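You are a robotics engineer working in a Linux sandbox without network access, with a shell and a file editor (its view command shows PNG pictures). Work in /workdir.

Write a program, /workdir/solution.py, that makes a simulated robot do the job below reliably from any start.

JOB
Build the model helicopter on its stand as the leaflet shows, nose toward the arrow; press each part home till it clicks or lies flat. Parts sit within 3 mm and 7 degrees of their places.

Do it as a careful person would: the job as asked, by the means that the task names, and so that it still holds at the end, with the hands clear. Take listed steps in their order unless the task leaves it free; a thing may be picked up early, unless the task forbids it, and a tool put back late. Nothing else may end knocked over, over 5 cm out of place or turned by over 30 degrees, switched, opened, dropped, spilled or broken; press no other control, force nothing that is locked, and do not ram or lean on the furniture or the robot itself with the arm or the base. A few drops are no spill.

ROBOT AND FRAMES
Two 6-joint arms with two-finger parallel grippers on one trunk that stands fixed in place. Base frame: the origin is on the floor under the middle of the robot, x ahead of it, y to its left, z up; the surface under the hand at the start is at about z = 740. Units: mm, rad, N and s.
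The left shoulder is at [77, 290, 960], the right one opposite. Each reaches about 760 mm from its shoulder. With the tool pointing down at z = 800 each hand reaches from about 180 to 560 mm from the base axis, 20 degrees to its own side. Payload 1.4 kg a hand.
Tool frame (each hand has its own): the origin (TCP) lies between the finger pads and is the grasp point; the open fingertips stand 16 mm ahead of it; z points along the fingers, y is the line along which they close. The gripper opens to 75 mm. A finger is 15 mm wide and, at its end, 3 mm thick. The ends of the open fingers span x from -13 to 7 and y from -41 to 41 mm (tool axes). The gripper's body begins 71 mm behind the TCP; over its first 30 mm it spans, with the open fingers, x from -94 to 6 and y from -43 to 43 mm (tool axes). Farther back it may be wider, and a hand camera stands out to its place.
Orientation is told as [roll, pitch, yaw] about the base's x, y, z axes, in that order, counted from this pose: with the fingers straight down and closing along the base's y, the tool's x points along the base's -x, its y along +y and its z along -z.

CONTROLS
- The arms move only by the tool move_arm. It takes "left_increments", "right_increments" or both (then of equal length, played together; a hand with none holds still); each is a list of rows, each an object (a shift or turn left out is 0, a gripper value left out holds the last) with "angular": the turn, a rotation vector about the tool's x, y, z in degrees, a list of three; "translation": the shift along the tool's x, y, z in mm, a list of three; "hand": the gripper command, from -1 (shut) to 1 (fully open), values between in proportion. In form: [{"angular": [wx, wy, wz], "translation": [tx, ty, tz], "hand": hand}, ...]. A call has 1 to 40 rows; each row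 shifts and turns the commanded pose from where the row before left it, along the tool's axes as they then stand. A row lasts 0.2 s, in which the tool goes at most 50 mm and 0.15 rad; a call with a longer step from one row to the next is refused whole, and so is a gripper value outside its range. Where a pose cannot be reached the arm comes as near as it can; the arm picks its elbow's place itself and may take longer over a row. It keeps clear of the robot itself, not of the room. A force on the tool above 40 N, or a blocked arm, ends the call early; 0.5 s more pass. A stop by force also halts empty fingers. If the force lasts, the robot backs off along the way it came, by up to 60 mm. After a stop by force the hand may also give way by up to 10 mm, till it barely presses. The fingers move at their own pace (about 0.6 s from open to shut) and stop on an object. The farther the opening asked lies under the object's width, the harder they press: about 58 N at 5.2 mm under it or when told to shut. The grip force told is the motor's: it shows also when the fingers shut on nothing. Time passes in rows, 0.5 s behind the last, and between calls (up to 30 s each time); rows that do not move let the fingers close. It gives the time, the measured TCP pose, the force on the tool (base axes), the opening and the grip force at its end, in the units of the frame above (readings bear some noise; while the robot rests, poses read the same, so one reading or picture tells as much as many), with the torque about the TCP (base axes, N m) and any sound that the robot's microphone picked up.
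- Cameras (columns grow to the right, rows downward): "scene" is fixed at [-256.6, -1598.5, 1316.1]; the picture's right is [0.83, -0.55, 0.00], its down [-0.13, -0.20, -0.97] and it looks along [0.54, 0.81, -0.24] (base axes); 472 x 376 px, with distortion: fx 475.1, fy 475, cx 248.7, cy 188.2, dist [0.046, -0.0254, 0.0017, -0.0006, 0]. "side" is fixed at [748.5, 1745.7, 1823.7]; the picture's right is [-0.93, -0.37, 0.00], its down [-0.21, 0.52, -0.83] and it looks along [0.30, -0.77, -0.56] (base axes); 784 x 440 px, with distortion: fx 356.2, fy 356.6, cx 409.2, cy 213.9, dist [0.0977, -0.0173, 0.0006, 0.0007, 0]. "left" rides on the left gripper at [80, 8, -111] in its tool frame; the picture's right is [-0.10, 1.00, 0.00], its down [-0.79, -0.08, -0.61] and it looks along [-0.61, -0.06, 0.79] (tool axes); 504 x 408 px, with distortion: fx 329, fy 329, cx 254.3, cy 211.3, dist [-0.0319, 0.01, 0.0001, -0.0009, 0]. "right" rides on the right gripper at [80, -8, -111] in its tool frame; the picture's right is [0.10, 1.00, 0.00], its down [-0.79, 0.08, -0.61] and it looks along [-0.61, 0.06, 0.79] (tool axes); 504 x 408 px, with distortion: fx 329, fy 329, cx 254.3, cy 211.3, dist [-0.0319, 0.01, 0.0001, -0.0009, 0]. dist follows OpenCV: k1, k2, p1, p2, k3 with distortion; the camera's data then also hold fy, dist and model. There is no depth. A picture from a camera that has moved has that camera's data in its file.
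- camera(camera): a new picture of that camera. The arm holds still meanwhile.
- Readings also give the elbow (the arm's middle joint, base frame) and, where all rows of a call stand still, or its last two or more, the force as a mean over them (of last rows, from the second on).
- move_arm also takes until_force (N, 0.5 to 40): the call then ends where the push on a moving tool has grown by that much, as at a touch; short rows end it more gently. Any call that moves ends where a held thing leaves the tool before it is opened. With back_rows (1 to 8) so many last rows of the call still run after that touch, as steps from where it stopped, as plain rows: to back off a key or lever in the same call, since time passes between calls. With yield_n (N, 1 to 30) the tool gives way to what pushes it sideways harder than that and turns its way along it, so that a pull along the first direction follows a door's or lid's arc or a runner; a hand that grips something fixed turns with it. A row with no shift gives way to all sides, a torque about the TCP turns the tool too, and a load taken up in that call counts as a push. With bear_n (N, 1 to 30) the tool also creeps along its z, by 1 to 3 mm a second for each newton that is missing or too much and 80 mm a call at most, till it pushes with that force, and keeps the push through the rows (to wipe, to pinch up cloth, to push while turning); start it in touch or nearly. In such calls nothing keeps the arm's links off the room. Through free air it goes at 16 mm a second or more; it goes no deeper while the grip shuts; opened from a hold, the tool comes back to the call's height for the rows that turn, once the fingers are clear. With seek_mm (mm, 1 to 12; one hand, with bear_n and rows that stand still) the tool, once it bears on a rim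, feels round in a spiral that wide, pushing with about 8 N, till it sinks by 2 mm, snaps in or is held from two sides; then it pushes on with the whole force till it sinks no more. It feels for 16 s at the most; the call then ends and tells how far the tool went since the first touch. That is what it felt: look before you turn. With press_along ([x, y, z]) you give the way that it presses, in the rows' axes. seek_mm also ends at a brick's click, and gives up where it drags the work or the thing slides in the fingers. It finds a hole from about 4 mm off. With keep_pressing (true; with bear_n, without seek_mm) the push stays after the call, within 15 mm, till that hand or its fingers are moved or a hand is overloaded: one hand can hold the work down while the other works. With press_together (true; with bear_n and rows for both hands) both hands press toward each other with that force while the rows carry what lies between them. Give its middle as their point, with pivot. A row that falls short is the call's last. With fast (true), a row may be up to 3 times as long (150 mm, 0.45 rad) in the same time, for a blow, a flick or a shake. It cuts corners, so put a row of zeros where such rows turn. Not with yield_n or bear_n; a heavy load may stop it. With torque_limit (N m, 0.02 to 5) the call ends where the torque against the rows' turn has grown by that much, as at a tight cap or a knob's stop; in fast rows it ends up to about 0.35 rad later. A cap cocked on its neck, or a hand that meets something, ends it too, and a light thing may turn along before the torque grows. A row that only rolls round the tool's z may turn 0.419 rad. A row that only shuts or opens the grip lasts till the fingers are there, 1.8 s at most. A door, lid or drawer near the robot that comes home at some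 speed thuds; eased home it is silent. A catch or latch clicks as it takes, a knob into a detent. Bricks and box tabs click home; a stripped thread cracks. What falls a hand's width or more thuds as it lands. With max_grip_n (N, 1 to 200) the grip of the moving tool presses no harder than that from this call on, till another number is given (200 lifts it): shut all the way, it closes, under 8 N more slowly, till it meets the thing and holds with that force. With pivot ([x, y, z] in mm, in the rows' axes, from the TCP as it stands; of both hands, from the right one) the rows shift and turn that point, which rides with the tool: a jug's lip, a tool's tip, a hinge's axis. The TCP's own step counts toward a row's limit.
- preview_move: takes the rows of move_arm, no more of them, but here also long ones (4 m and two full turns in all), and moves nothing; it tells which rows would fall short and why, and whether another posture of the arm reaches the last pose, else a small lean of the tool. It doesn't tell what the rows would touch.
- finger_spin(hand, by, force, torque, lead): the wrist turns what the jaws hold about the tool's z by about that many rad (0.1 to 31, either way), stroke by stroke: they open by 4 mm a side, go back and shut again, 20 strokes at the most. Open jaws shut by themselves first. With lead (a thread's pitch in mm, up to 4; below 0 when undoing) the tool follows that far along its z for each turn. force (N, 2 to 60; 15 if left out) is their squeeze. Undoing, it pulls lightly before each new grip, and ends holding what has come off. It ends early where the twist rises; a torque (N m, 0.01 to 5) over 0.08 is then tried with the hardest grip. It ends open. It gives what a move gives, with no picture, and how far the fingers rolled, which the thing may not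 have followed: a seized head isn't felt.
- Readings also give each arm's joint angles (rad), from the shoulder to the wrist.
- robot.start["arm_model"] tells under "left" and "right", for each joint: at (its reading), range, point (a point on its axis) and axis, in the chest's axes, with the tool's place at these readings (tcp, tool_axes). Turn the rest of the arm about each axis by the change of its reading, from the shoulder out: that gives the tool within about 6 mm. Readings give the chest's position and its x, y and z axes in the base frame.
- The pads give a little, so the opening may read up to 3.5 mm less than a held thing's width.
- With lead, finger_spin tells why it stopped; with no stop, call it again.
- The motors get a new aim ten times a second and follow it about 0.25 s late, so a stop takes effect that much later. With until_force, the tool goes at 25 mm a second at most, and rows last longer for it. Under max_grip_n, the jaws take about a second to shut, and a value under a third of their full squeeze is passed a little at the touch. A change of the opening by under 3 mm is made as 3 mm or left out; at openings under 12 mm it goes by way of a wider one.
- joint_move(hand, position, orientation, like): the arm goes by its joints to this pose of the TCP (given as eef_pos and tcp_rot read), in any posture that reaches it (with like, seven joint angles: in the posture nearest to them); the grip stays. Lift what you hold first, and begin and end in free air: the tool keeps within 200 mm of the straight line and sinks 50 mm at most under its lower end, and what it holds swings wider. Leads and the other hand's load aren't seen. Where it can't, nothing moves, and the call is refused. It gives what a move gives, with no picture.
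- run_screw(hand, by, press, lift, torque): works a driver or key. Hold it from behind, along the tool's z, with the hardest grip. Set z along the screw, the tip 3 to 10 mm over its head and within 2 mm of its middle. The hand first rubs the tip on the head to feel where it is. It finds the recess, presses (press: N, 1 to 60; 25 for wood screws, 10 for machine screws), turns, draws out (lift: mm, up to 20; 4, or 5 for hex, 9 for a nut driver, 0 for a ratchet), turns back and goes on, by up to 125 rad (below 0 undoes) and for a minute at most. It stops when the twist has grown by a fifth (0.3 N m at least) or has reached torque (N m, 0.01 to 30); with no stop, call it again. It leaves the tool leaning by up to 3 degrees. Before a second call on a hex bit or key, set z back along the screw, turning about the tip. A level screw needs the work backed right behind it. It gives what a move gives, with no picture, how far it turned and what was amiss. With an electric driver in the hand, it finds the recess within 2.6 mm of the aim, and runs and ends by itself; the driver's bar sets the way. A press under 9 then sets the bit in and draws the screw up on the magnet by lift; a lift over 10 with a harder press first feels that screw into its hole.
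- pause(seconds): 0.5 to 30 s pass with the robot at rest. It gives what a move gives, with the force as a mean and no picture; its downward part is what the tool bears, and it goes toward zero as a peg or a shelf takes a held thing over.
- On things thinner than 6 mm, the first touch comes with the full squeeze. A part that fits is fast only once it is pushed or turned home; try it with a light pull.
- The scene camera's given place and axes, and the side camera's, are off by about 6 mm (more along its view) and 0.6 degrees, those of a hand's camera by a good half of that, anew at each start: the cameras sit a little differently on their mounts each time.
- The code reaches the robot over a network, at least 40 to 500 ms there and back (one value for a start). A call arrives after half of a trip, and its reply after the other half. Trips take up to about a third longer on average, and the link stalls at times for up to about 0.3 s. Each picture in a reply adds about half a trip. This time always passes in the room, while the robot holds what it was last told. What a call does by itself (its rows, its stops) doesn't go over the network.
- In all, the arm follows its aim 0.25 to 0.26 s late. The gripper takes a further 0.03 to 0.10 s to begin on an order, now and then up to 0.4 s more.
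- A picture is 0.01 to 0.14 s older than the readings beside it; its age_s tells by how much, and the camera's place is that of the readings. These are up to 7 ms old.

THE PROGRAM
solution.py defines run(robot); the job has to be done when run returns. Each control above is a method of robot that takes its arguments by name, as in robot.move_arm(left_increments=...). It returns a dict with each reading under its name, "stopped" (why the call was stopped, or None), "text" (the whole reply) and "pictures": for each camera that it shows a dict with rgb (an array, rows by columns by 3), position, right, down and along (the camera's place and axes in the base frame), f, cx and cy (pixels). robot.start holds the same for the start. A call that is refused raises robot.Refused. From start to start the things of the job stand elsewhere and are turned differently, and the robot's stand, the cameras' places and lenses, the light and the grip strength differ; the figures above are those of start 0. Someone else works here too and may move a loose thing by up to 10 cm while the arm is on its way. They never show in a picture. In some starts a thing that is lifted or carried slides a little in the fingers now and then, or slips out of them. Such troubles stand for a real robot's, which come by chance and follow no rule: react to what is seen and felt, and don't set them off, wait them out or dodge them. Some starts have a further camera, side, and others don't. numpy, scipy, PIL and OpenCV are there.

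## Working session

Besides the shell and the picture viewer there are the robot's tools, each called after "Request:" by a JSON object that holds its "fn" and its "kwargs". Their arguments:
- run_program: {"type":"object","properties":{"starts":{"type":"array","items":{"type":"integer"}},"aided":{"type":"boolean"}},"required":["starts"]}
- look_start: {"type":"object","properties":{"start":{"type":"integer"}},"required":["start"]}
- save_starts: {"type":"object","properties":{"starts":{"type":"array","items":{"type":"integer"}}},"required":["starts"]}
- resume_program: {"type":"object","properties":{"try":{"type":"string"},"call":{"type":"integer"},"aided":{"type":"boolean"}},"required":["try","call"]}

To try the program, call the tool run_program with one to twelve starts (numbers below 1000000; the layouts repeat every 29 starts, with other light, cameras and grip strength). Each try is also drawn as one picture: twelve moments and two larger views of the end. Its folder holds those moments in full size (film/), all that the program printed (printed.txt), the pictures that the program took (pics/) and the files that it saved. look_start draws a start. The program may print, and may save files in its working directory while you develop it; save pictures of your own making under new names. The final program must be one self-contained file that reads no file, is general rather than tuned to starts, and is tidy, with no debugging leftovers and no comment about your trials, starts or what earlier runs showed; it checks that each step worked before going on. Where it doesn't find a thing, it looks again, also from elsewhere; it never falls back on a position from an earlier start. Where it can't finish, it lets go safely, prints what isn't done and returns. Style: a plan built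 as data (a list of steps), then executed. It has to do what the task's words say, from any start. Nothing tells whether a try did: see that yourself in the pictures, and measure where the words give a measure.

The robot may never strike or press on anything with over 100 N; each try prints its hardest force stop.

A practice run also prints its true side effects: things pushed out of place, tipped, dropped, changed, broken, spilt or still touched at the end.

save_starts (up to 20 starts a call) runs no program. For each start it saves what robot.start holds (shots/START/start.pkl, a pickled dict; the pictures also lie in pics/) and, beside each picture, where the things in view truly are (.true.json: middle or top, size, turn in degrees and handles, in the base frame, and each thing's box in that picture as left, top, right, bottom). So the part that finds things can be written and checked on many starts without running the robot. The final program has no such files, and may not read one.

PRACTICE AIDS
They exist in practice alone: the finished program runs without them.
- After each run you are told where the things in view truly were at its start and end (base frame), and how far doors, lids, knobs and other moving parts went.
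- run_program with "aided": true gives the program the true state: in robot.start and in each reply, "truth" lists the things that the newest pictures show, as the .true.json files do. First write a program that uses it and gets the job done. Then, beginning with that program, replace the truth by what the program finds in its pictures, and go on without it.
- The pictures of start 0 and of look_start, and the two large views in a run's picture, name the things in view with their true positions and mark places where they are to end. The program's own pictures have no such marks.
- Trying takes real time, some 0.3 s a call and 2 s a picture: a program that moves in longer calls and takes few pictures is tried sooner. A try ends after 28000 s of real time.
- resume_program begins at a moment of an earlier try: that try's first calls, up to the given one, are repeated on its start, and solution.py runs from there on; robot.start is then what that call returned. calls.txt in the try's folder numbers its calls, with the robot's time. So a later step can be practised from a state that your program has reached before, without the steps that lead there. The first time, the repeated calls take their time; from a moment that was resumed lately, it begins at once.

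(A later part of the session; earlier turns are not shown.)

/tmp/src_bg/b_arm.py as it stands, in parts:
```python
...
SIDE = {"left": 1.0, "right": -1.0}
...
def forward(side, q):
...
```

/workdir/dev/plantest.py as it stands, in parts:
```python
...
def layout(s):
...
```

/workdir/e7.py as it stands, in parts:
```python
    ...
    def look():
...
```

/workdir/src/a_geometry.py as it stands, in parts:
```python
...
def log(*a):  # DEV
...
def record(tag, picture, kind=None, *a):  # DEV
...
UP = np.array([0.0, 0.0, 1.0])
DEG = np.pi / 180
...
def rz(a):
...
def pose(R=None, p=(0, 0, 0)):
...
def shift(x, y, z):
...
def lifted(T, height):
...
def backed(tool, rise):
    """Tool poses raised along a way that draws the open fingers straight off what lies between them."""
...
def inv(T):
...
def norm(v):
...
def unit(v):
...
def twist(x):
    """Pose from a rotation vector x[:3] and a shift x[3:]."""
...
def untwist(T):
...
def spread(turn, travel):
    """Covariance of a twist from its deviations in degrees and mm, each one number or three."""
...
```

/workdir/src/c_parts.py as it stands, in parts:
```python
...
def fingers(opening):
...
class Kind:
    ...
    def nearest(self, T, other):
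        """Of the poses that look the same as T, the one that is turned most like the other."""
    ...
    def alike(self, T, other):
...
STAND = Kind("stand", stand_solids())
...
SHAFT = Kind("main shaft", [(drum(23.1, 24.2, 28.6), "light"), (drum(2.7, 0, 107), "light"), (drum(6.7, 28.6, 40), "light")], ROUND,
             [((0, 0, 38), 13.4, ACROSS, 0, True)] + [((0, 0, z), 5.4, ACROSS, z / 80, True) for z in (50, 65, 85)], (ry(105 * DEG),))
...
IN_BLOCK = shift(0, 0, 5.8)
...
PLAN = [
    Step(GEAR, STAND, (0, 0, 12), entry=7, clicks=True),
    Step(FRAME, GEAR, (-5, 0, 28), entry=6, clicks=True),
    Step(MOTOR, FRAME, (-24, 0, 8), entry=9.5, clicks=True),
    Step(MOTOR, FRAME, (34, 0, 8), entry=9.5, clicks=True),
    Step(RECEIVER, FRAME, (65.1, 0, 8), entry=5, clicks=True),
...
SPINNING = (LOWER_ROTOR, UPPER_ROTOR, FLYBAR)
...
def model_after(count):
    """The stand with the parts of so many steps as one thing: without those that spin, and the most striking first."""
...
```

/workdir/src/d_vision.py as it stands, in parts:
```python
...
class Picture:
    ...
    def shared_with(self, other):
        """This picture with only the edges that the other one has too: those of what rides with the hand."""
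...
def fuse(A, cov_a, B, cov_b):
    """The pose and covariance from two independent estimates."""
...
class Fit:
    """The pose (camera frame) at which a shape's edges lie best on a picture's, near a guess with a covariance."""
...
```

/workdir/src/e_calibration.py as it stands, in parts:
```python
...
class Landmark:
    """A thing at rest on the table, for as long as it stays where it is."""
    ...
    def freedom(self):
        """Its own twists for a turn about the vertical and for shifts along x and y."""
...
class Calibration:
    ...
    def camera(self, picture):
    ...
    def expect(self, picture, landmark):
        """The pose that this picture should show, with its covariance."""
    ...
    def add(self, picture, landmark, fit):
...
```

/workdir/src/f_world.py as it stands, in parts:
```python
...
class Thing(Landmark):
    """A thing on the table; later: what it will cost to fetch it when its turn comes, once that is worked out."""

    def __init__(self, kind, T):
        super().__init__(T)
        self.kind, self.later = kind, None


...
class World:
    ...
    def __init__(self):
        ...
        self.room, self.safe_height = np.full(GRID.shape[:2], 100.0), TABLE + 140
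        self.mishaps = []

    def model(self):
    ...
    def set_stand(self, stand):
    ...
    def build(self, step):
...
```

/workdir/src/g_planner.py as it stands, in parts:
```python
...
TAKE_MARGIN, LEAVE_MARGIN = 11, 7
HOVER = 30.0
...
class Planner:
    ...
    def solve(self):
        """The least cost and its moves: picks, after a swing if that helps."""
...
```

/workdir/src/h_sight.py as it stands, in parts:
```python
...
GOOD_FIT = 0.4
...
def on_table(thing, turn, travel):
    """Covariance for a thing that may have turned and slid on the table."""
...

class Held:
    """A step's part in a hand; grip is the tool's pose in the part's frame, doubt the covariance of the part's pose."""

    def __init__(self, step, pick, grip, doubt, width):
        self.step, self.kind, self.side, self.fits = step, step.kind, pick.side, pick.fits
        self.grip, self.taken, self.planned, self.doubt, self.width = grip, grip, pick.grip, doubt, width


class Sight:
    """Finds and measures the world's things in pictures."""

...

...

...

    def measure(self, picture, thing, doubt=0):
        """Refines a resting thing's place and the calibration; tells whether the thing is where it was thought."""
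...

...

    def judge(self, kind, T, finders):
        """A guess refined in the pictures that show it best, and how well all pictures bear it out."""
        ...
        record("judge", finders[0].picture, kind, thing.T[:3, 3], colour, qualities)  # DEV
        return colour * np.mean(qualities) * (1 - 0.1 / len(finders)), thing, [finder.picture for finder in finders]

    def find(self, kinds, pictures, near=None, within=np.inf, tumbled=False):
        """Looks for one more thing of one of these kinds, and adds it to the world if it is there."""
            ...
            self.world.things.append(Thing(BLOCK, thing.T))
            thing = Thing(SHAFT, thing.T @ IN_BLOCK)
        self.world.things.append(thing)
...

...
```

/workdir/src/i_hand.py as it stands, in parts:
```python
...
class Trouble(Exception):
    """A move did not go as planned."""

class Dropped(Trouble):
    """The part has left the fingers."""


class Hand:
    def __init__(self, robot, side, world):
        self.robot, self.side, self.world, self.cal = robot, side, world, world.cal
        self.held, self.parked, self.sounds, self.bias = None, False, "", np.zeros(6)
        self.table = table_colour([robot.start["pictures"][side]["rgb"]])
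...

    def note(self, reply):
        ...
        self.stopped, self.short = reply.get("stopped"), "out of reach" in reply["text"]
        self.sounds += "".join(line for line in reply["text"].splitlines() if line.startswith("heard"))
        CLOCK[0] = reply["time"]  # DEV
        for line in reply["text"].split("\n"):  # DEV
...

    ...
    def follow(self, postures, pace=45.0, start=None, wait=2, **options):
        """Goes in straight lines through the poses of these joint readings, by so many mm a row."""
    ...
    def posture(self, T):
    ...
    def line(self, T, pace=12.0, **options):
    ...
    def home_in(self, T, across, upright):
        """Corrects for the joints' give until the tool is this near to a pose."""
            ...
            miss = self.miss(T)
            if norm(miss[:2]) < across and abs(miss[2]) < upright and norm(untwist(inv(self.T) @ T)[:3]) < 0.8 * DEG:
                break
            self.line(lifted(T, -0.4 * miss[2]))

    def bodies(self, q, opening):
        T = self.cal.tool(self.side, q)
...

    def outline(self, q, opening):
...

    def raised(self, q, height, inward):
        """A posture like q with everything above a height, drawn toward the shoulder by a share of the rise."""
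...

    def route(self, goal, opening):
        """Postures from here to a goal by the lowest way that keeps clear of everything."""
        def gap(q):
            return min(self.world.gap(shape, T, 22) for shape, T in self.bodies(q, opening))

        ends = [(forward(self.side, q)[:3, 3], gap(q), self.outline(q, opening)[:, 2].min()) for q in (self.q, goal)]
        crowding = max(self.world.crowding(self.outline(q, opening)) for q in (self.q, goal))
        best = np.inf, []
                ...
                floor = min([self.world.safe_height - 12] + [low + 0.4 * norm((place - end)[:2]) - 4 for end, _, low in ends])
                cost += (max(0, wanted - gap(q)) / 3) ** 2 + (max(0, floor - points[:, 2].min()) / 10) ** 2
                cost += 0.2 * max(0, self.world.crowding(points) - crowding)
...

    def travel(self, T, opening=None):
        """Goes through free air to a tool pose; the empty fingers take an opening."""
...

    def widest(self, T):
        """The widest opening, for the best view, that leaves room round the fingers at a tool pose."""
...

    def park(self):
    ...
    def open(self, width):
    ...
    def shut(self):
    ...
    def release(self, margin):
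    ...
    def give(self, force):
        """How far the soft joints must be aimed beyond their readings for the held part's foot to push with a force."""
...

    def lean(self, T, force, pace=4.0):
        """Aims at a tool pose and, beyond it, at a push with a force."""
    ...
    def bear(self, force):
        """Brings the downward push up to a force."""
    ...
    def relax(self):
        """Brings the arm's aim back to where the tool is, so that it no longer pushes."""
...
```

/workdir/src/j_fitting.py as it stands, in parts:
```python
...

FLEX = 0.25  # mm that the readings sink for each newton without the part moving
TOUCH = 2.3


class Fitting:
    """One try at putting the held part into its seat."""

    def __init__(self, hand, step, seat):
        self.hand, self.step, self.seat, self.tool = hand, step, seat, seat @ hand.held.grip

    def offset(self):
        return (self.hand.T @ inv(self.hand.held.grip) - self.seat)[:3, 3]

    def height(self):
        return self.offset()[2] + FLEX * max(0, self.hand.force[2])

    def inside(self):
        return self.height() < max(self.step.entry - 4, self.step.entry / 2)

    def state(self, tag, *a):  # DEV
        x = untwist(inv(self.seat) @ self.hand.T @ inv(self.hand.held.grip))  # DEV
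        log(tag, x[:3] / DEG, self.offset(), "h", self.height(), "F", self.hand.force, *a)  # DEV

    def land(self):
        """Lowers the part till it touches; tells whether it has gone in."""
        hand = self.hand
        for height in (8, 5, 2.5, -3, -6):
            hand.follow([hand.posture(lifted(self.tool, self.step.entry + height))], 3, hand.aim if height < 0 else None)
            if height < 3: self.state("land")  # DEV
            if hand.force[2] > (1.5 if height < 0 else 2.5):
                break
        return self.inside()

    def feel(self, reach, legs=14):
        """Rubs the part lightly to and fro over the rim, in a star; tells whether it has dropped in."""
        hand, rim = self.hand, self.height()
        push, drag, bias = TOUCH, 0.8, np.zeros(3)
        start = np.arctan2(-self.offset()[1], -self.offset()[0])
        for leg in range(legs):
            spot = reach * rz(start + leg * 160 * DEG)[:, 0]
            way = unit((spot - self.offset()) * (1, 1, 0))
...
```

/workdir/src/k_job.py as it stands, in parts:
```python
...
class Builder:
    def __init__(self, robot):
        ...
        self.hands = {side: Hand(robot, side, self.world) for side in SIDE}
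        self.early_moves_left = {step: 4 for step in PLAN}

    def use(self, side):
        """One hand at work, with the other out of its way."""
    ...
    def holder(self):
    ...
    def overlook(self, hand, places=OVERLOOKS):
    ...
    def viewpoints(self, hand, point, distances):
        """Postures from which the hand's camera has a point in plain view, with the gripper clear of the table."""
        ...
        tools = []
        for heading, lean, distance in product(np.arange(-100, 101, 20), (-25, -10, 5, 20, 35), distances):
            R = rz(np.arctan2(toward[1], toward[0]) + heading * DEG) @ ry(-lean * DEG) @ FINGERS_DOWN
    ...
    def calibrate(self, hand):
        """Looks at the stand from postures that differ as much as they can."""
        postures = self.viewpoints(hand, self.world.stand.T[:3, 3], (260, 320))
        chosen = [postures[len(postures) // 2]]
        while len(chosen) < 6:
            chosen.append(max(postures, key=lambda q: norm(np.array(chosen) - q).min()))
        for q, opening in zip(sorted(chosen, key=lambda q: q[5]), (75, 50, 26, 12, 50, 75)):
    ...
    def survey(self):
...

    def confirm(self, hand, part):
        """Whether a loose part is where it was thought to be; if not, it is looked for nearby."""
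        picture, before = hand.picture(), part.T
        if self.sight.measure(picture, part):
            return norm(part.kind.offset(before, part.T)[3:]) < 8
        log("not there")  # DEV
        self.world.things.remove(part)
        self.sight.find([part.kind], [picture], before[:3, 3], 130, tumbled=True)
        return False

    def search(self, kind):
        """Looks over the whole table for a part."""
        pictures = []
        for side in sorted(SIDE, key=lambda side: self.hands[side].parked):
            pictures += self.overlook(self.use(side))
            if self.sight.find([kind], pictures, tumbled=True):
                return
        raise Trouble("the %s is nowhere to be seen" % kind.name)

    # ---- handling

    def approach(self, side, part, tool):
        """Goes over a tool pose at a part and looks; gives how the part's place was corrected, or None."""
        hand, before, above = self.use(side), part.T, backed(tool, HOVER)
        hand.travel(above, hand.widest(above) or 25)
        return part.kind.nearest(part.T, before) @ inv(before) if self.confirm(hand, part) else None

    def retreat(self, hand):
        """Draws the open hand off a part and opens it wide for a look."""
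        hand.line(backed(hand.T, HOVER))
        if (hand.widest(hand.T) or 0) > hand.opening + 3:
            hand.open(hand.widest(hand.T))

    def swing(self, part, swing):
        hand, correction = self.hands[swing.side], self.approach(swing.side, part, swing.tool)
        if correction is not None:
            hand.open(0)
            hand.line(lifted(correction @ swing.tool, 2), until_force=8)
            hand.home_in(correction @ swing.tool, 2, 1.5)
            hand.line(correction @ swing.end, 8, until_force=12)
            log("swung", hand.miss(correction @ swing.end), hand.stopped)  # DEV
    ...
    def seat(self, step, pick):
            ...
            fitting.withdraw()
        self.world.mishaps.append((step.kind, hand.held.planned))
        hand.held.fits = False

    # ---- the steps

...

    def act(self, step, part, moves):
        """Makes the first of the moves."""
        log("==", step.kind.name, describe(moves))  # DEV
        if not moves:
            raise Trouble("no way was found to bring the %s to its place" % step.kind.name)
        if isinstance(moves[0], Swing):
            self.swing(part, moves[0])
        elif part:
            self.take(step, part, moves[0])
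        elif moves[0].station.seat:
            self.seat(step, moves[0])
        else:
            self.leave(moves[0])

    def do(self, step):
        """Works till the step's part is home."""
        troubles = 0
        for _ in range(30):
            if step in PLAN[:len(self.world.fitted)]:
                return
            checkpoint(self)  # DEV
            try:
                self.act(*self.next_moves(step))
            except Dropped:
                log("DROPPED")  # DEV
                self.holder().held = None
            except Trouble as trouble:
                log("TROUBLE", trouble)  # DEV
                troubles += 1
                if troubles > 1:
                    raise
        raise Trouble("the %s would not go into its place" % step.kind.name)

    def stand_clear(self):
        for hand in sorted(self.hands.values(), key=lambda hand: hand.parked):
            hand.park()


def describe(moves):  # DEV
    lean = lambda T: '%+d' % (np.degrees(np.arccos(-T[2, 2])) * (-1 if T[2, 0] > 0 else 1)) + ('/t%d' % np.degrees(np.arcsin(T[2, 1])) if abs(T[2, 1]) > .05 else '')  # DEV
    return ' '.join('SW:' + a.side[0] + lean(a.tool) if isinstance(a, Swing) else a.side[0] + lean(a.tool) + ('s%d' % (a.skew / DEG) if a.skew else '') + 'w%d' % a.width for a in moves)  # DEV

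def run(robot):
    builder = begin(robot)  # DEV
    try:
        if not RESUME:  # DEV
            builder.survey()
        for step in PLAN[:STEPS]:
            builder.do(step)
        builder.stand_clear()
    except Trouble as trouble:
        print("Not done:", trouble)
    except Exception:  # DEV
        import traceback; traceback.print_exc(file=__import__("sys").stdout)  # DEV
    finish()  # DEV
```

View /workdir/v/a.png

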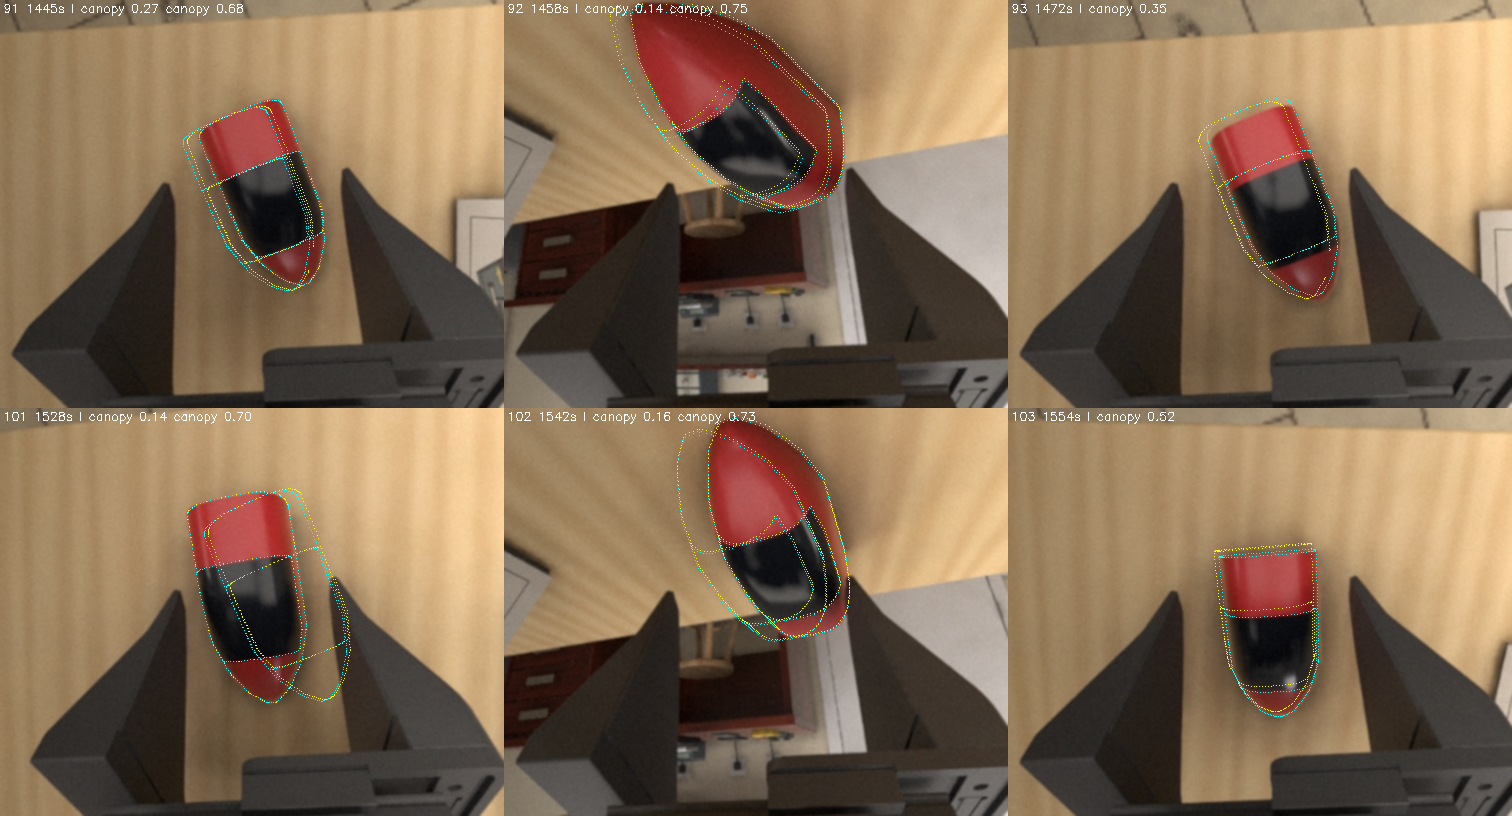

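```bash
cd /workdir; cat > dev/ed.py <<'E'
def sub(f,a,b,n=1):
    s=open('/workdir/src/'+f).read();assert s.count(a)>=1,(f,a);assert n!=1 or s.count(a)==1,(f,a,s.count(a));open('/workdir/src/'+f,'w').write(s.replace(a,b))
def between(f,a,b,new):
    """replaces from the start of a up to the start of b (b=None: the end)"""
    s=open('/workdir/src/'+f).read();assert s.count(a)==1,(f,a,s.count(a));i=s.index(a);j=s.index(b,i+1) if b else len(s);open('/workdir/src/'+f,'w').write(s[:i]+new+s[j:])
E
python - <<'E'
import sys;sys.path.insert(0,'dev')
from ed import *
# ---- world
sub('f_world.py','''    """A thing on the table; later: what it will cost to fetch it when its turn comes, once that is worked out."""

    def __init__(self, kind, T):
        super().__init__(T)
        self.kind, self.later = kind, None
''','''    """A thing at rest; sunk: how deep it sits in or on another; later: the cost of fetching it when its turn comes."""

    def __init__(self, kind, T, sunk=0.0):
        super().__init__(T)
        self.kind, self.sunk, self.later = kind, sunk, None
''')
sub('f_world.py','''        self.mishaps = []
''','''        self.clicks, self.mishaps, self.illusions = 0, [], []
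''')
# ---- sight
between('h_sight.py','class Held:','class Sight:','''def better(narrow, wide, lead):
    """Of two fits, the one from the wider search only if it is clearly better."""
    return wide if wide.quality > narrow.quality + lead else narrow


class Held:
    """A step's part in a hand; grip is the tool's pose in the part's frame, doubt the covariance of the part's pose."""

    def __init__(self, step, pick, grip, doubt, width):
        self.step, self.kind, self.pick, self.side, self.fits = step, step.kind, pick, pick.side, pick.fits
        self.grip, self.taken, self.doubt, self.width = grip, grip, doubt, width
        self.tries, self.stand_checked = 0, False


''')
between('h_sight.py','    def measure(self','    def judge(','''    def measure(self, picture, thing):
        """Refines a resting thing's place and the calibration; gives the fit if the thing is where it was thought."""
        fit = self.fit(picture, thing, 0 if thing.column else on_table(thing, 3, 2))
        record("measure", picture, thing.kind, fit)  # DEV
        if fit.quality > GOOD_FIT and fit.seen > 12:
            self.cal.add(picture, thing, fit)
            self.cal.solve()
            return fit

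    def locate(self, picture, thing):
        """Where this picture shows a resting thing, for the hand that took it; None if it is not near its place."""
        wide = self.fit(picture, thing, spread(1, 2) + on_table(thing, 4, 3))
        fit = self.measure(picture, thing)
        if wide.quality > max(0.5, fit.quality + 0.15 if fit else 0) and wide.seen > 12:
            log("wide", fit and fit.quality, wide.quality)  # DEV
            record("wide", picture, thing.kind, wide)  # DEV
            fit = wide
        return fit and self.cal.camera(picture) @ fit.T

    def measure_grip(self, picture, step, part, pick):
        """How a part that still rests in its place sits between the shut fingers, or None if it does not."""
        if abs(picture.opening - pick.width + 1) > 3.5 + 25 * abs(pick.skew):
            return None
        mount, resting, shape = self.cal.mount(pick.side), Landmark(pick.part), part.kind.shape
        T, cov = self.cal.expect(picture, resting)
        in_jaws = carry(pick.grip, spread([1.5, 4, 1.5], [2.5, 0.4, 2.5])) + on_table(resting, 20 * abs(pick.skew), 0)
        cov += on_table(resting, 1.5 + 200 * abs(pick.skew), 1.5) + spread(40 * abs(pick.tool[2, 1]) / pick.width, 0.3)
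        T, cov = fuse(inv(pick.grip @ mount), in_jaws, T, cov)
        screens = self.screens(picture, shape, T, [part])
        fits = [Fit(picture, shape, T, cov + play, screens) for play in (0, on_table(resting, 9 if part.kind in SPINNING else 3, 2.5))]
        fit = better(*fits, 0.1)
        record("grip", picture, part.kind, fit)  # DEV
        log("grip", untwist(inv(pick.grip) @ inv(mount @ fit.T)) / ([DEG] * 3 + [1] * 3), "q", fit.quality, int(fit.seen), [round(f.quality, 2) for f in fits])  # DEV
        return Held(step, pick, inv(mount @ fit.T), fit.cov, picture.opening)

    def follow_grip(self, picture, held):
        """Brings a held part's place in the hand up to date; the turn of a small one can hardly be seen."""
        shape, mount = held.kind.shape, self.cal.mount(held.side)
        T = inv(held.taken @ mount)
        screens = self.screens(picture, shape, T, [held])
        plays = spread([0.3, 0.7, 0.3], [0.3, 0.1, 0.3]), spread([1.5, 6, 3] if shape.radius > 25 else 2, [3, 0.3, 3])
        spin = spread([0, 0, 1], 0) * (held.kind in SPINNING)
        firm, slid = (Fit(picture, shape, T, held.doubt + carry(held.grip, play) + spin * scale, screens)
                      for play, scale in zip(plays, (1, 16)))
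        log("   held q", firm.quality, slid.quality, int(firm.seen), untwist(inv(held.taken) @ inv(mount @ slid.T)) / ([DEG] * 3 + [1] * 3))  # DEV
        record("before", picture, None, held.kind.name, held.taken, held.doubt, held.grip, mount, screens and None)  # DEV
        fit = better(firm, slid, 0.08)
        record("held", picture, held.kind, fit)  # DEV
        held.grip = inv(mount @ fit.T)
        if fit is slid:
            held.taken, held.doubt = held.grip, slid.cov
            log("slid")  # DEV

    def fit_model(self, picture):
        """The fit of the stand with what is on it; follows the stand if it has slid a little."""
        stand, shape = self.world.stand, model_after(len(self.world.fitted)).shape
        T, cov = self.cal.expect(picture, stand)
        screens = self.screens(picture, shape, T, [part for part in self.world.model() if part.kind not in SPINNING])
        fit = Fit(picture, shape, T, cov + on_table(stand, 1.5, 2.5), screens)
        record("model", picture, model_after(len(self.world.fitted)), fit)  # DEV
        log("   model", untwist(inv(T) @ fit.T) / ([DEG] * 3 + [1] * 3), "q", fit.quality, int(fit.seen))  # DEV
        slide = stand.freedom().T @ untwist(inv(T) @ fit.T)
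        if fit.quality > GOOD_FIT and (abs(slide[0]) > 1.5 * DEG or norm(slide[1:]) > 3):
            log("stand moved")  # DEV
            self.world.set_stand(Thing(STAND, stand.T @ twist(stand.freedom() @ slide)))
            self.cal.add(picture, self.world.stand, fit)
            self.cal.solve()
        return fit

    def fit_part(self, picture, model, part, play=spread([0.4, 0.4, 1], [0.7, 0.7, 0.5])):
        """The fit of one part of the model, starting from that of the whole."""
        place = inv(self.world.stand.T) @ part.T
        T, cov = model.T @ place, carry(inv(place), model.cov) + play
        fit = Fit(picture, part.kind.shape, T, cov, self.screens(picture, part.kind.shape, T, [part]))
        record("locate", picture, part.kind, fit)  # DEV
        log("   locate", part.kind.name, untwist(inv(T) @ fit.T) / ([DEG] * 3 + [1] * 3), "q", fit.quality, int(fit.seen))  # DEV
        return fit

    def seat(self, picture, model, step):
        """Where this picture shows a step's seat, for the hand that took it."""
        host = next(part for part in self.world.model() if part.kind is step.host)
        return self.cal.camera(picture) @ self.fit_part(picture, model, host).T @ step.seat

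    def misplacement(self, picture, part):
        """How far the picture shows a fitted part off its place, as a twist; zero if it shows too little."""
        model = self.fit_model(picture)
        play = spread([2, 2, 9 if part.kind in SPINNING else 3], [2, 2, 3])
        fit = self.fit_part(picture, model, part, play)
        offset = part.kind.offset(model.T @ part.place, fit.T)
        log("RESULT", part.kind.name, offset / ([DEG] * 3 + [1] * 3), "q %.2f %.2f" % (model.quality, fit.quality))  # DEV
        return offset * (model.quality > GOOD_FIT and fit.quality > 0.5)

''')
sub('h_sight.py','''        return colour * np.mean(qualities) * (1 - 0.1 / len(finders)), thing,''','''        refuted = sum(other.kind is kind and kind.alike(other.T, thing.T) for other in self.world.illusions)
        return colour * np.mean(qualities) * (1 - 0.1 / len(finders)) * 0.7 ** refuted, thing,''')
sub('h_sight.py','Thing(SHAFT, thing.T @ IN_BLOCK)','Thing(SHAFT, thing.T @ IN_BLOCK, sunk=24)')
# ---- hand
sub('i_hand.py','self.held, self.parked, self.sounds, self.bias = None, False, "", np.zeros(6)','self.held, self.parked, self.bias = None, False, np.zeros(6)')
sub('i_hand.py','''        self.sounds += "".join(line for line in reply["text"].splitlines() if line.startswith("heard"))
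''','''        heard = "".join(line for line in reply["text"].splitlines() if line.startswith("heard"))
        self.world.clicks += heard.count("snap") - heard.count("pop")
''')
sub('i_hand.py','''            if norm(miss[:2]) < across and abs(miss[2]) < upright and norm(untwist(inv(self.T) @ T)[:3]) < 0.8 * DEG:
                break
''','''            near = norm(miss[:2]) < across and abs(miss[2]) < upright and norm(untwist(inv(self.T) @ T)[:3]) < 0.8 * DEG
            if near or self.force[2] > 5:
                break
''')
sub('i_hand.py','''    def widest(self, T):''','''    def beside(self, T):
        """A tool pose a little above and beside another, from which the camera sees another background."""
        q = self.posture(T)
        q = self.raised(q, self.outline(q, self.opening)[:, 2].min() + 30, 0.4)
        aside = max((q + (turn, 0, 0, 0, 0, 0) for turn in (-0.05, 0.05)), key=lambda q: self.gap(q, self.opening))
        return self.cal.tool(self.side, aside)

    def widest(self, T):''')
sub('i_hand.py','''        def gap(q):
            return min(self.world.gap(shape, T, 22) for shape, T in self.bodies(q, opening))

        ends = [(forward(self.side, q)[:3, 3], gap(q), self.outline(q, opening)[:, 2].min()) for q in (self.q, goal)]
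''','''        ends = [(forward(self.side, q)[:3, 3], self.gap(q, opening), self.outline(q, opening)[:, 2].min())
                for q in (self.q, goal)]
''')
sub('i_hand.py','wanted - gap(q))','wanted - self.gap(q, opening))')
sub('i_hand.py','''    def raised(self''','''    def gap(self, q, opening):
        return min(self.world.gap(shape, T, 22) for shape, T in self.bodies(q, opening))

    def raised(self''')
sub('i_hand.py','''    def lean(self''','''    def lower(self, tool, step, force, floor):
        """Goes down toward a tool pose in steps, till the load bears with a force or the hand is this high over the pose."""
        for _ in range(30):
            if self.force[2] > force or -self.miss(tool)[2] < floor:
                break
            level = min(self.cal.tool(self.side, q)[2, 3] for q in (self.q, self.aim)) - step
            self.follow([self.posture(lifted(tool, level - tool[2, 3]))], 3, self.aim)
        self.aim = self.q + self.give(-max(0, self.force[2]) * UP)

    def lean(self''')
between('j_fitting.py','FLEX = ',None,'''FLEX = 0.25  # mm that the readings sink for each newton without the part moving
TOUCH, NUDGE = 2.3, 5.0
NEARLY_HOME = 4.7


class Fitting:
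    """One try at putting the held part into its seat."""

    def __init__(self, hand, step, seat):
        self.hand, self.step, self.seat, self.tool = hand, step, seat, seat @ hand.held.grip
        self.clicks = hand.world.clicks

    def offset(self):
        return (self.hand.T @ inv(self.hand.held.grip) - self.seat)[:3, 3]

    def height(self):
        return self.offset()[2] + FLEX * max(0, self.hand.force[2])

    def state(self, tag, *a):  # DEV
        x = untwist(inv(self.seat) @ self.hand.T @ inv(self.hand.held.grip))  # DEV
        log(tag, x[:3] / DEG, self.offset(), "h", self.height(), "F", self.hand.force, *a)  # DEV

    def land(self):
        """Lowers the part till it touches, or till it is past the rim and then as far as it slides."""
        hand, entry = self.hand, self.step.entry
        for height in (8, 5, 2.5):
            if hand.force[2] < TOUCH:
                hand.line(lifted(self.tool, entry + height), 3)
        hand.lower(self.tool, 3, TOUCH, max(entry - 6, 0))
        self.state("land")  # DEV
        if self.height() < entry - 4.5:
            self.slide()

    def slide(self):
        self.hand.lower(self.tool, 5, NUDGE, 0)
        self.state("slide")  # DEV

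    def feel(self, reach):
        """Rubs the part lightly to and fro over the rim, in a star; tells whether it has dropped in."""
        hand, rim = self.hand, self.height()
        push, drag, bias = TOUCH, 0.8, np.zeros(3)
        start = np.arctan2(-self.offset()[1], -self.offset()[0])
        for leg in range(14):
            spot = reach * rz(start + leg * 160 * DEG)[:, 0]
            way = unit((spot - self.offset()) * (1, 1, 0))
            hand.lean(shift(*spot) @ lifted(self.tool, rim), drag * way + bias - push * UP)
            self.state("leg", spot[:2], "drag", drag, "push", push)  # DEV
            if self.height() < rim - 2.2:
                return True
            miss = (spot - self.offset()) * (1, 1, 0)
            drag = np.clip(drag + 0.12 * miss @ way, 0, 2.5)
            bias += 0.06 * miss
            push += 0.5 * (TOUCH - hand.force[2])
        return False

    def home(self):
        return self.hand.world.clicks > self.clicks if self.step.clicks else self.height() < 2.5

    def press(self):
        """Presses harder and harder till the part is home and all that should have clicked has done so."""
        hand, due = self.hand, sum(step.clicks for step in PLAN[:PLAN.index(self.step) + 1])
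        for force in (7, 12, 17, 22, 27, 32):
            hand.bear(force)
            self.state("press %d" % force)  # DEV
            if self.home() and hand.world.clicks >= due or self.height() < -4.5:
                break
        hand.relax()
        self.state("relaxed")  # DEV
        return self.home()

    def complete(self, reach):
        """Works the part past each rim that stops it and presses it home; tells whether it can be let go."""
        self.land()
        rim, entry = self.height(), self.step.entry
        if rim < min(NEARLY_HOME, 0.62 * entry):
            return self.press()
        for _ in range(3):
            if not self.feel(reach):
                break
            self.slide()
            if self.height() - max(0, rim - entry) < NEARLY_HOME:
                return self.press()
        if self.height() < entry - 2 and self.height() < NEARLY_HOME + 1.5:
            return self.press()
        if self.step.host is SHAFT and self.height() < entry - 10:
            self.hand.relax()
            return True
        return False

    def withdraw(self):
        self.hand.relax()
        self.hand.line(lifted(self.tool, self.step.entry + 13), 6)
''')
# ---- job
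sub('k_job.py','''        self.early_moves_left = {step: 4 for step in PLAN}
''','''        self.early_moves_left, self.refits_left = dict.fromkeys(PLAN, 4), dict.fromkeys(PLAN, 2)
''')
sub('k_job.py','(-25, -10, 5, 20, 35), distances)','(-40, -25, -10, 5, 20, 35, 50), distances)')
sub('k_job.py','''        postures = self.viewpoints(hand, self.world.stand.T[:3, 3], (260, 320))
''','''        postures = self.viewpoints(hand, self.world.stand.T[:3, 3], (260, 320))
        if len(postures) < 15:
            postures += self.viewpoints(hand, self.world.stand.T[:3, 3], (370, 420))
''')
between('k_job.py','    def confirm(self','    # ---- the steps','''    def confirm(self, hand, part):
        """Where the hand sees a loose part, or None if that is not near its place; then it is looked for nearby."""
        picture, before = hand.picture(), part.T
        seen = self.sight.locate(picture, part)
        if seen is not None and part.kind.alike(before, seen):
            return part.kind.nearest(seen, before)
        log("not there")  # DEV
        self.world.things.remove(part)
        if not self.sight.find([part.kind], [picture], before[:3, 3], 130, tumbled=True):
            self.world.illusions.append(part)

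    def look_round(self, finds):
        """Looks over the table with one hand, then with the other, till a search of the pictures succeeds."""
        pictures = []
        for side in sorted(SIDE, key=lambda side: self.hands[side].parked):
            pictures += self.overlook(self.use(side))
            if finds(pictures):
                return True
        return False

    def search(self, kind):
        if not self.look_round(lambda pictures: self.sight.find([kind], pictures, tumbled=True)):
            raise Trouble("the %s is nowhere to be seen" % kind.name)

    # ---- handling

    def approach(self, side, part, tool):
        """Goes over a tool pose at a part and looks; gives how the part's place is to be corrected, or None."""
        hand, before, above = self.use(side), part.T, backed(tool, HOVER)
        hand.travel(above, hand.widest(above) or 25)
        seen = self.confirm(hand, part)
        return None if seen is None else seen @ inv(before)

    def retreat(self, hand):
        """Draws the open hand off a part and opens it wide for a look."""
        hand.line(backed(hand.T, HOVER))
        if (hand.widest(hand.T) or 0) > hand.opening + 3:
            hand.open(hand.widest(hand.T))

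    def swing(self, part, swing):
        hand, correction = self.hands[swing.side], self.approach(swing.side, part, swing.tool)
        if correction is not None:
            hand.open(0)
            hand.reach(correction @ swing.tool)
            hand.line(correction @ swing.end, 8, until_force=12)
            log("swung", hand.miss(correction @ swing.end), hand.stopped)  # DEV
            self.world.things.remove(part)
            self.retreat(hand)
            self.sight.find([part.kind], [hand.picture()], part.T[:3, 3], 100)

    def take(self, step, part, pick):
        hand, correction = self.hands[pick.side], self.approach(pick.side, part, pick.tool)
        if correction is None:
            return
        pick.tool, pick.part = correction @ pick.tool, correction @ pick.part
        hand.open(pick.opening)
        if hand.reach(pick.tool):
            hand.shut()
            log("shut", hand.miss(pick.tool), "width", hand.opening, pick.width, hand.force)  # DEV
            hand.held = self.sight.measure_grip(hand.picture(), step, part, pick)
        if hand.held:
            self.world.things.remove(part)
            hand.line(lifted(hand.T, max(HOVER, part.sunk + 18)))
        else:
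            log("missed", hand.miss(pick.tool), hand.opening, hand.force)  # DEV
            self.world.mishaps.append((part.kind, pick.grip))
            hand.open(pick.opening)
            self.retreat(hand)
            self.confirm(hand, part)

    def carry(self, hand, T):
        """Brings the held part to a tool pose; gives a picture from there if the part still sits about as it did."""
        held, before, pictures = hand.held, hand.held.grip, []
        for goal in (hand.beside(T), T):
            hand.travel(goal)
            if hand.opening < held.width - 4.5:
                raise Dropped()
            pictures.append(hand.picture())
        self.sight.follow_grip(pictures[1].shared_with(pictures[0]), held)
        change = held.kind.offset(inv(before), inv(held.grip))
        return pictures[1] if norm(change[:3]) < 6 * DEG and norm(change[3:]) < 5 else None

    def leave(self, pick):
        """Puts the held part down on the table."""
        hand = self.hands[pick.side]
        if self.carry(hand, lifted(pick.tool, 20)):
            self.set_down(hand, pick.part)

    def set_down(self, hand, T):
        part, tool = Thing(hand.held.kind, T), T @ hand.held.grip
        hand.line(lifted(tool, 9))
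        hand.lower(tool, 3, 1.8, -9)
        hand.relax()
        log("set down", hand.miss(tool), hand.stopped, hand.force)  # DEV
        hand.release(TAKE_MARGIN)
        self.world.things.append(part)
        self.retreat(hand)
        self.confirm(hand, part)

    def seat(self, step, pick):
        """Makes one try at putting the held part into its seat; after three, it has to be taken anew."""
        hand = self.hands[pick.side]
        held, picture = hand.held, self.carry(hand, lifted(pick.tool, step.entry + 12))
        if not picture:
            return
        model = self.sight.fit_model(picture)
        if model.quality < GOOD_FIT and not held.stand_checked:
            log("stand?")  # DEV
            held.stand_checked = True
            self.look_round(self.sight.find_model)
            self.use(hand.side)
            return
        seat = step.kind.nearest(self.sight.seat(picture, model, step), pick.part)
        if norm((seat - pick.part)[:3, 3]) > 10 and norm((seat - self.world.seat(step))[:3, 3]) < 8:
            return
        fitting = Fitting(hand, step, seat)
        if fitting.complete(reach=2.5 + 1.5 * held.tries):
            hand.release(LEAVE_MARGIN)
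            self.retreat(hand)
            self.inspect(hand, step)
            return
        fitting.withdraw()
        held.tries += 1
        if held.tries == 3:
            self.world.mishaps.append((step.kind, held.pick.grip))
            held.fits = False

    def inspect(self, hand, step):
        """Counts a part as fitted, unless it is one that makes no click and is seen to sit badly."""
        world = self.world
        world.build(step)
        part = world.fitted[-1]
        offset = self.sight.misplacement(hand.picture(), part)
        if not step.clicks and (offset[5] > 3.2 or norm(offset[:3]) > 5.5 * DEG) and self.refits_left[step]:
            log("refit")  # DEV
            self.refits_left[step] -= 1
            world.things.remove(world.fitted.pop())
            world.things.append(Thing(step.kind, part.T @ twist(offset), sunk=step.entry - offset[5]))

''')
sub('i_hand.py','''    def bodies(self''','''    def reach(self, T):
        """Brings the empty hand down from over a tool pose, in steps; tells whether nothing was in its way."""
        self.home_in(backed(T, HOVER), 1.5, 6)
        for height in (20, 11, 3):
            if self.force[2] < 5:
                self.line(backed(T, height), 5)
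        self.home_in(T, 1.2, 1.2)
        log("down", self.miss(T), self.stopped, self.force)  # DEV
        if self.force[2] > 5:
            self.line(backed(self.T, self.force[2] - 2))
        return norm(self.miss(T)) < 4.5

    def bodies(self''')
between('k_job.py','    def act(self','def describe','''    def act(self, step, part, moves):
        """Makes the first of the moves."""
        log("==", step.kind.name, describe(moves))  # DEV
        if not moves and not part:
            self.put_back()
        elif not moves:
            raise Trouble("no way was found to bring the %s to its place" % step.kind.name)
        elif isinstance(moves[0], Swing):
            self.swing(part, moves[0])
        elif part:
            self.take(step, part, moves[0])
        elif moves[0].station.seat:
            self.seat(step, moves[0])
        else:
            self.leave(moves[0])

    def put_back(self):
        """Puts the held part down where it was taken from."""
        hand = self.holder()
        pick = hand.held.pick
        self.world.mishaps.append((hand.held.kind, pick.grip))
        self.use(hand.side).travel(lifted(pick.part @ hand.held.grip, HOVER + 10))
        self.set_down(hand, pick.part)

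    def do(self, step):
        """Works till the step's part is home."""
        troubles = 0
        for _ in range(40):
            if step in PLAN[:len(self.world.fitted)]:
                return
            checkpoint(self)  # DEV
            try:
                self.act(*self.next_moves(step))
            except Dropped:
                log("DROPPED")  # DEV
                self.holder().held = None
            except Trouble as trouble:
                log("TROUBLE", trouble)  # DEV
                troubles += 1
                if troubles > 2:
                    raise
        raise Trouble("the %s would not go into its place" % step.kind.name)

    def stand_clear(self):
        """Puts down what is still held and parks both hands."""
        try:
            if self.holder():
                self.put_back()
        except Trouble as trouble:
            print("Could not put the part down:", trouble)
        for hand in sorted(self.hands.values(), key=lambda hand: hand.parked):
            hand.park()

    def undone(self):
        """What is still to be done, in words."""
        missing = ["fit the " + step.kind.name for step in PLAN[len(self.world.fitted):]]
        loose = self.world.clicks < sum(step.clicks for step in PLAN[:len(self.world.fitted)])
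        return missing + ["press home a part that has come loose"] * loose


''')
between('k_job.py','def run(robot)',None,'''def run(robot):
    builder = begin(robot)  # DEV
    try:
        if not RESUME:  # DEV
            builder.survey()
        for step in PLAN[:STEPS]:
            builder.do(step)
    except Trouble as trouble:
        print("Stopped:", trouble)
    except Exception:  # DEV
        import traceback; traceback.print_exc(file=__import__("sys").stdout)  # DEV
    try:
        builder.stand_clear()
    except Trouble as trouble:
        print("Could not stand clear:", trouble)
    print("Not done: " + "; ".join(builder.undone()) if builder.undone() else "The helicopter is built.")
    finish()  # DEV
''')
sub('i_hand.py','''class Dropped(Trouble):
    """The part has left the fingers."""
''','''class Dropped(Trouble):
    """The part has left the fingers."""
''')
E
python build.py && python dev/names.py; cat > /tmp/v1.py <<'E'
import sys
sys.path.insert(0,'/workdir/dev')
from plantest import *
class H: pass
for s in range(29):
    w=layout(s);b=Builder.__new__(Builder);b.world=w;b.cal=w.cal;o=[]
    for side in SIDE:
        h=H();h.side=side
        o+=[len(b.viewpoints(h,w.stand.T[:3,3],d)) for d in ((260,320),(370,420))]
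    print(s,w.stand.T[:2,3].round(),o,end=' | ')
E
OMP_NUM_THREADS=1 python /tmp/v1.py
```

```text
2085 lines
never read: ['_', '__getattr__', 'number', 'persistent_id', 'persistent_load']
never set: ['BytesIO', 'Pickler', 'Unpickler', 'b64decode', 'decompress', 'equations', 'getvalue', 'move_arm', 'neighbors', 'pause', 'print_exc', 'process_time', 'simplices', 'stdout', 'volume']
0 [475. -10.] [9, 16, 11, 16] | 1 [487.  53.] [13, 18, 6, 13] | 2 [385.  79.] [28, 34, 10, 14] | 3 [371.  -3.] [24, 24, 24, 26] | 4 [475. -10.] [9, 16, 11, 16] | 5 [512. -97.] [3, 12, 13, 20] | 6 [514. 154.] [19, 21, 0, 9] | 7 [475.  40.] [13, 19, 7, 14] | 8 [475. -10.] [9, 16, 11, 16] | 9 [ 507. -105.] [3, 11, 14, 21] | 10 [475. -60.] [6, 13, 17, 20] | 11 [336.  -1.] [23, 30, 24, 32] | 12 [525. 140.] [13, 22, 0, 10] | 13 [ 422. -118.] [6, 13, 29, 34] | 14 [394.  27.] [28, 24, 22, 19] | 15 [475. -10.] [9, 16, 11, 16] | 16 [441.  36.] [22, 22, 11, 15] | 17 [421.  35.] [24, 26, 13, 17] | 18 [457. -22.] [10, 16, 15, 20] | 19 [525. -60.] [5, 14, 7, 17] | 20 [385.  88.] [28, 34, 9, 12] | 21 [479. -79.] [5, 13, 21, 22] | 22 [395.  27.] [28, 24, 22, 19] | 23 [475. -10.] [9, 16, 11, 16] | 24 [452. -84.] [6, 13, 24, 26] | 25 [447.  -7.] [13, 18, 15, 20] | 26 [387. -33.] [20, 19, 25, 29] | 27 [396. -79.] [11, 13, 30, 34] | 28 [541. 156.] [12, 20, 0, 6] | 
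```

```bash
cd /workdir; python - <<'E'
import sys;sys.path.insert(0,'dev')
from ed import *
sub('h_sight.py','''        self.step, self.kind, self.pick, self.side, self.fits = step, step.kind, pick, pick.side, pick.fits
''','''        self.step, self.kind, self.side, self.fits = step, step.kind, pick.side, pick.fits
        self.origin, self.planned = pick.part, pick.grip
''')
sub('k_job.py','held.pick.grip','held.planned')
between('k_job.py','''        pick = hand.held.pick
''','    def do(self','''        held = hand.held
        self.world.mishaps.append((held.kind, held.planned))
        self.use(hand.side).travel(lifted(held.origin @ held.grip, HOVER + 10))
        self.set_down(hand, held.origin)

''')
E
python build.py && python dev/names.py; export OMP_NUM_THREADS=1; (python dev/plantest.py $(seq 0 2 28) > /tmp/pa.txt 2>&1 &  python dev/plantest.py $(seq 1 2 27) > /tmp/pb.txt 2>&1; wait); sort -n /tmp/pa.txt /tmp/pb.txt | cut -c1-330
```

```text
2086 lines
never read: ['_', '__getattr__', 'number', 'persistent_id', 'persistent_load']
never set: ['BytesIO', 'Pickler', 'Unpickler', 'b64decode', 'decompress', 'equations', 'getvalue', 'move_arm', 'neighbors', 'pause', 'print_exc', 'process_time', 'simplices', 'stdout', 'volume']
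0 7s 
1 8s space?
2 11s 
3 15s 
4 126s upper 22(SW:r+29/t29@91 r+35 r+35)
5 23s [1:motor inf r+40s33 r+40 l-40 l+50]; [1:upper 24 SW:r+45/t-44@147 r+45 r+45 r+19 r+19]; lower 14(SW:l+35/t34@92 l+45 l+45)
6 54s lower 13(SW:l-29/t-28@102 l+40 l+40); upper 15(SW:r+35/t-34@119 r+45 r+45)
7 12s 
8 14s motor 17(r+40s-18 r+40 l+45 l-45)
9 14s 
10 15s 
11 22s [0:tail  inf r+44/t-44b r-45/t45b r+0 r+0]; upper 13(SW:r+35/t34@112 r+35 r+35)
12 29s lower 12(SW:l-29/t-28@68 l+40 l+40); upper inf(); flyba 13(r+50 r+50 l-14 l-14)
13 11s 
14 11s 
15 73s [10:upper 18 SW:r-35/t33@112 r+35 r+35 r+19 r+19]
16 13s upper 13(SW:r+29/t-29@68 r+40 r+40)
17 33s lower 13(SW:l-29/t28@171 l+40 l+40); upper 18(SW:r-45/t43@94 r+45 r+45)
18 25s [0:flyba inf l+29 l+29 r-14 r-14]
19 28s [1:upper inf SW:r+35/t-34@119 r+40 r+40 r+25 r+25]; lower 14(SW:l+35/t34@103 l+45 l+45); upper 14(r+19b r+19b r+25 r+25)
20 15s 
21 70s upper 17(SW:r+35/t-21@112 r+35 r+35)
22 6s lower 12(SW:l-29/t28@139 l+40 l+40)
23 43s tail  20(r+41/t-34b r+41/t-34b r-44/t44b r+45/t-45b r+10 r+10); upper 12(SW:r+29/t29@111 r+29 r+29)
24 8s 
25 7s 
26 88s upper 18(SW:r-29/t28@68 r+40 r+40)
27 39s lower 19(SW:l+40/t39@141 l+40b l+40b r+4 r+4); upper 13(SW:r+35/t34@112 r+40 r+40)
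28 47s [0:flyba inf l+40 l+40 l-14 l-14]; canop 15(l+45s33 l+45 l+0 l+0); lower 12(SW:l-29/t-28@68 l+40 l+40); upper 22(SW:r-35/t33@69 r+40b r+40b l+25 l+25)
```

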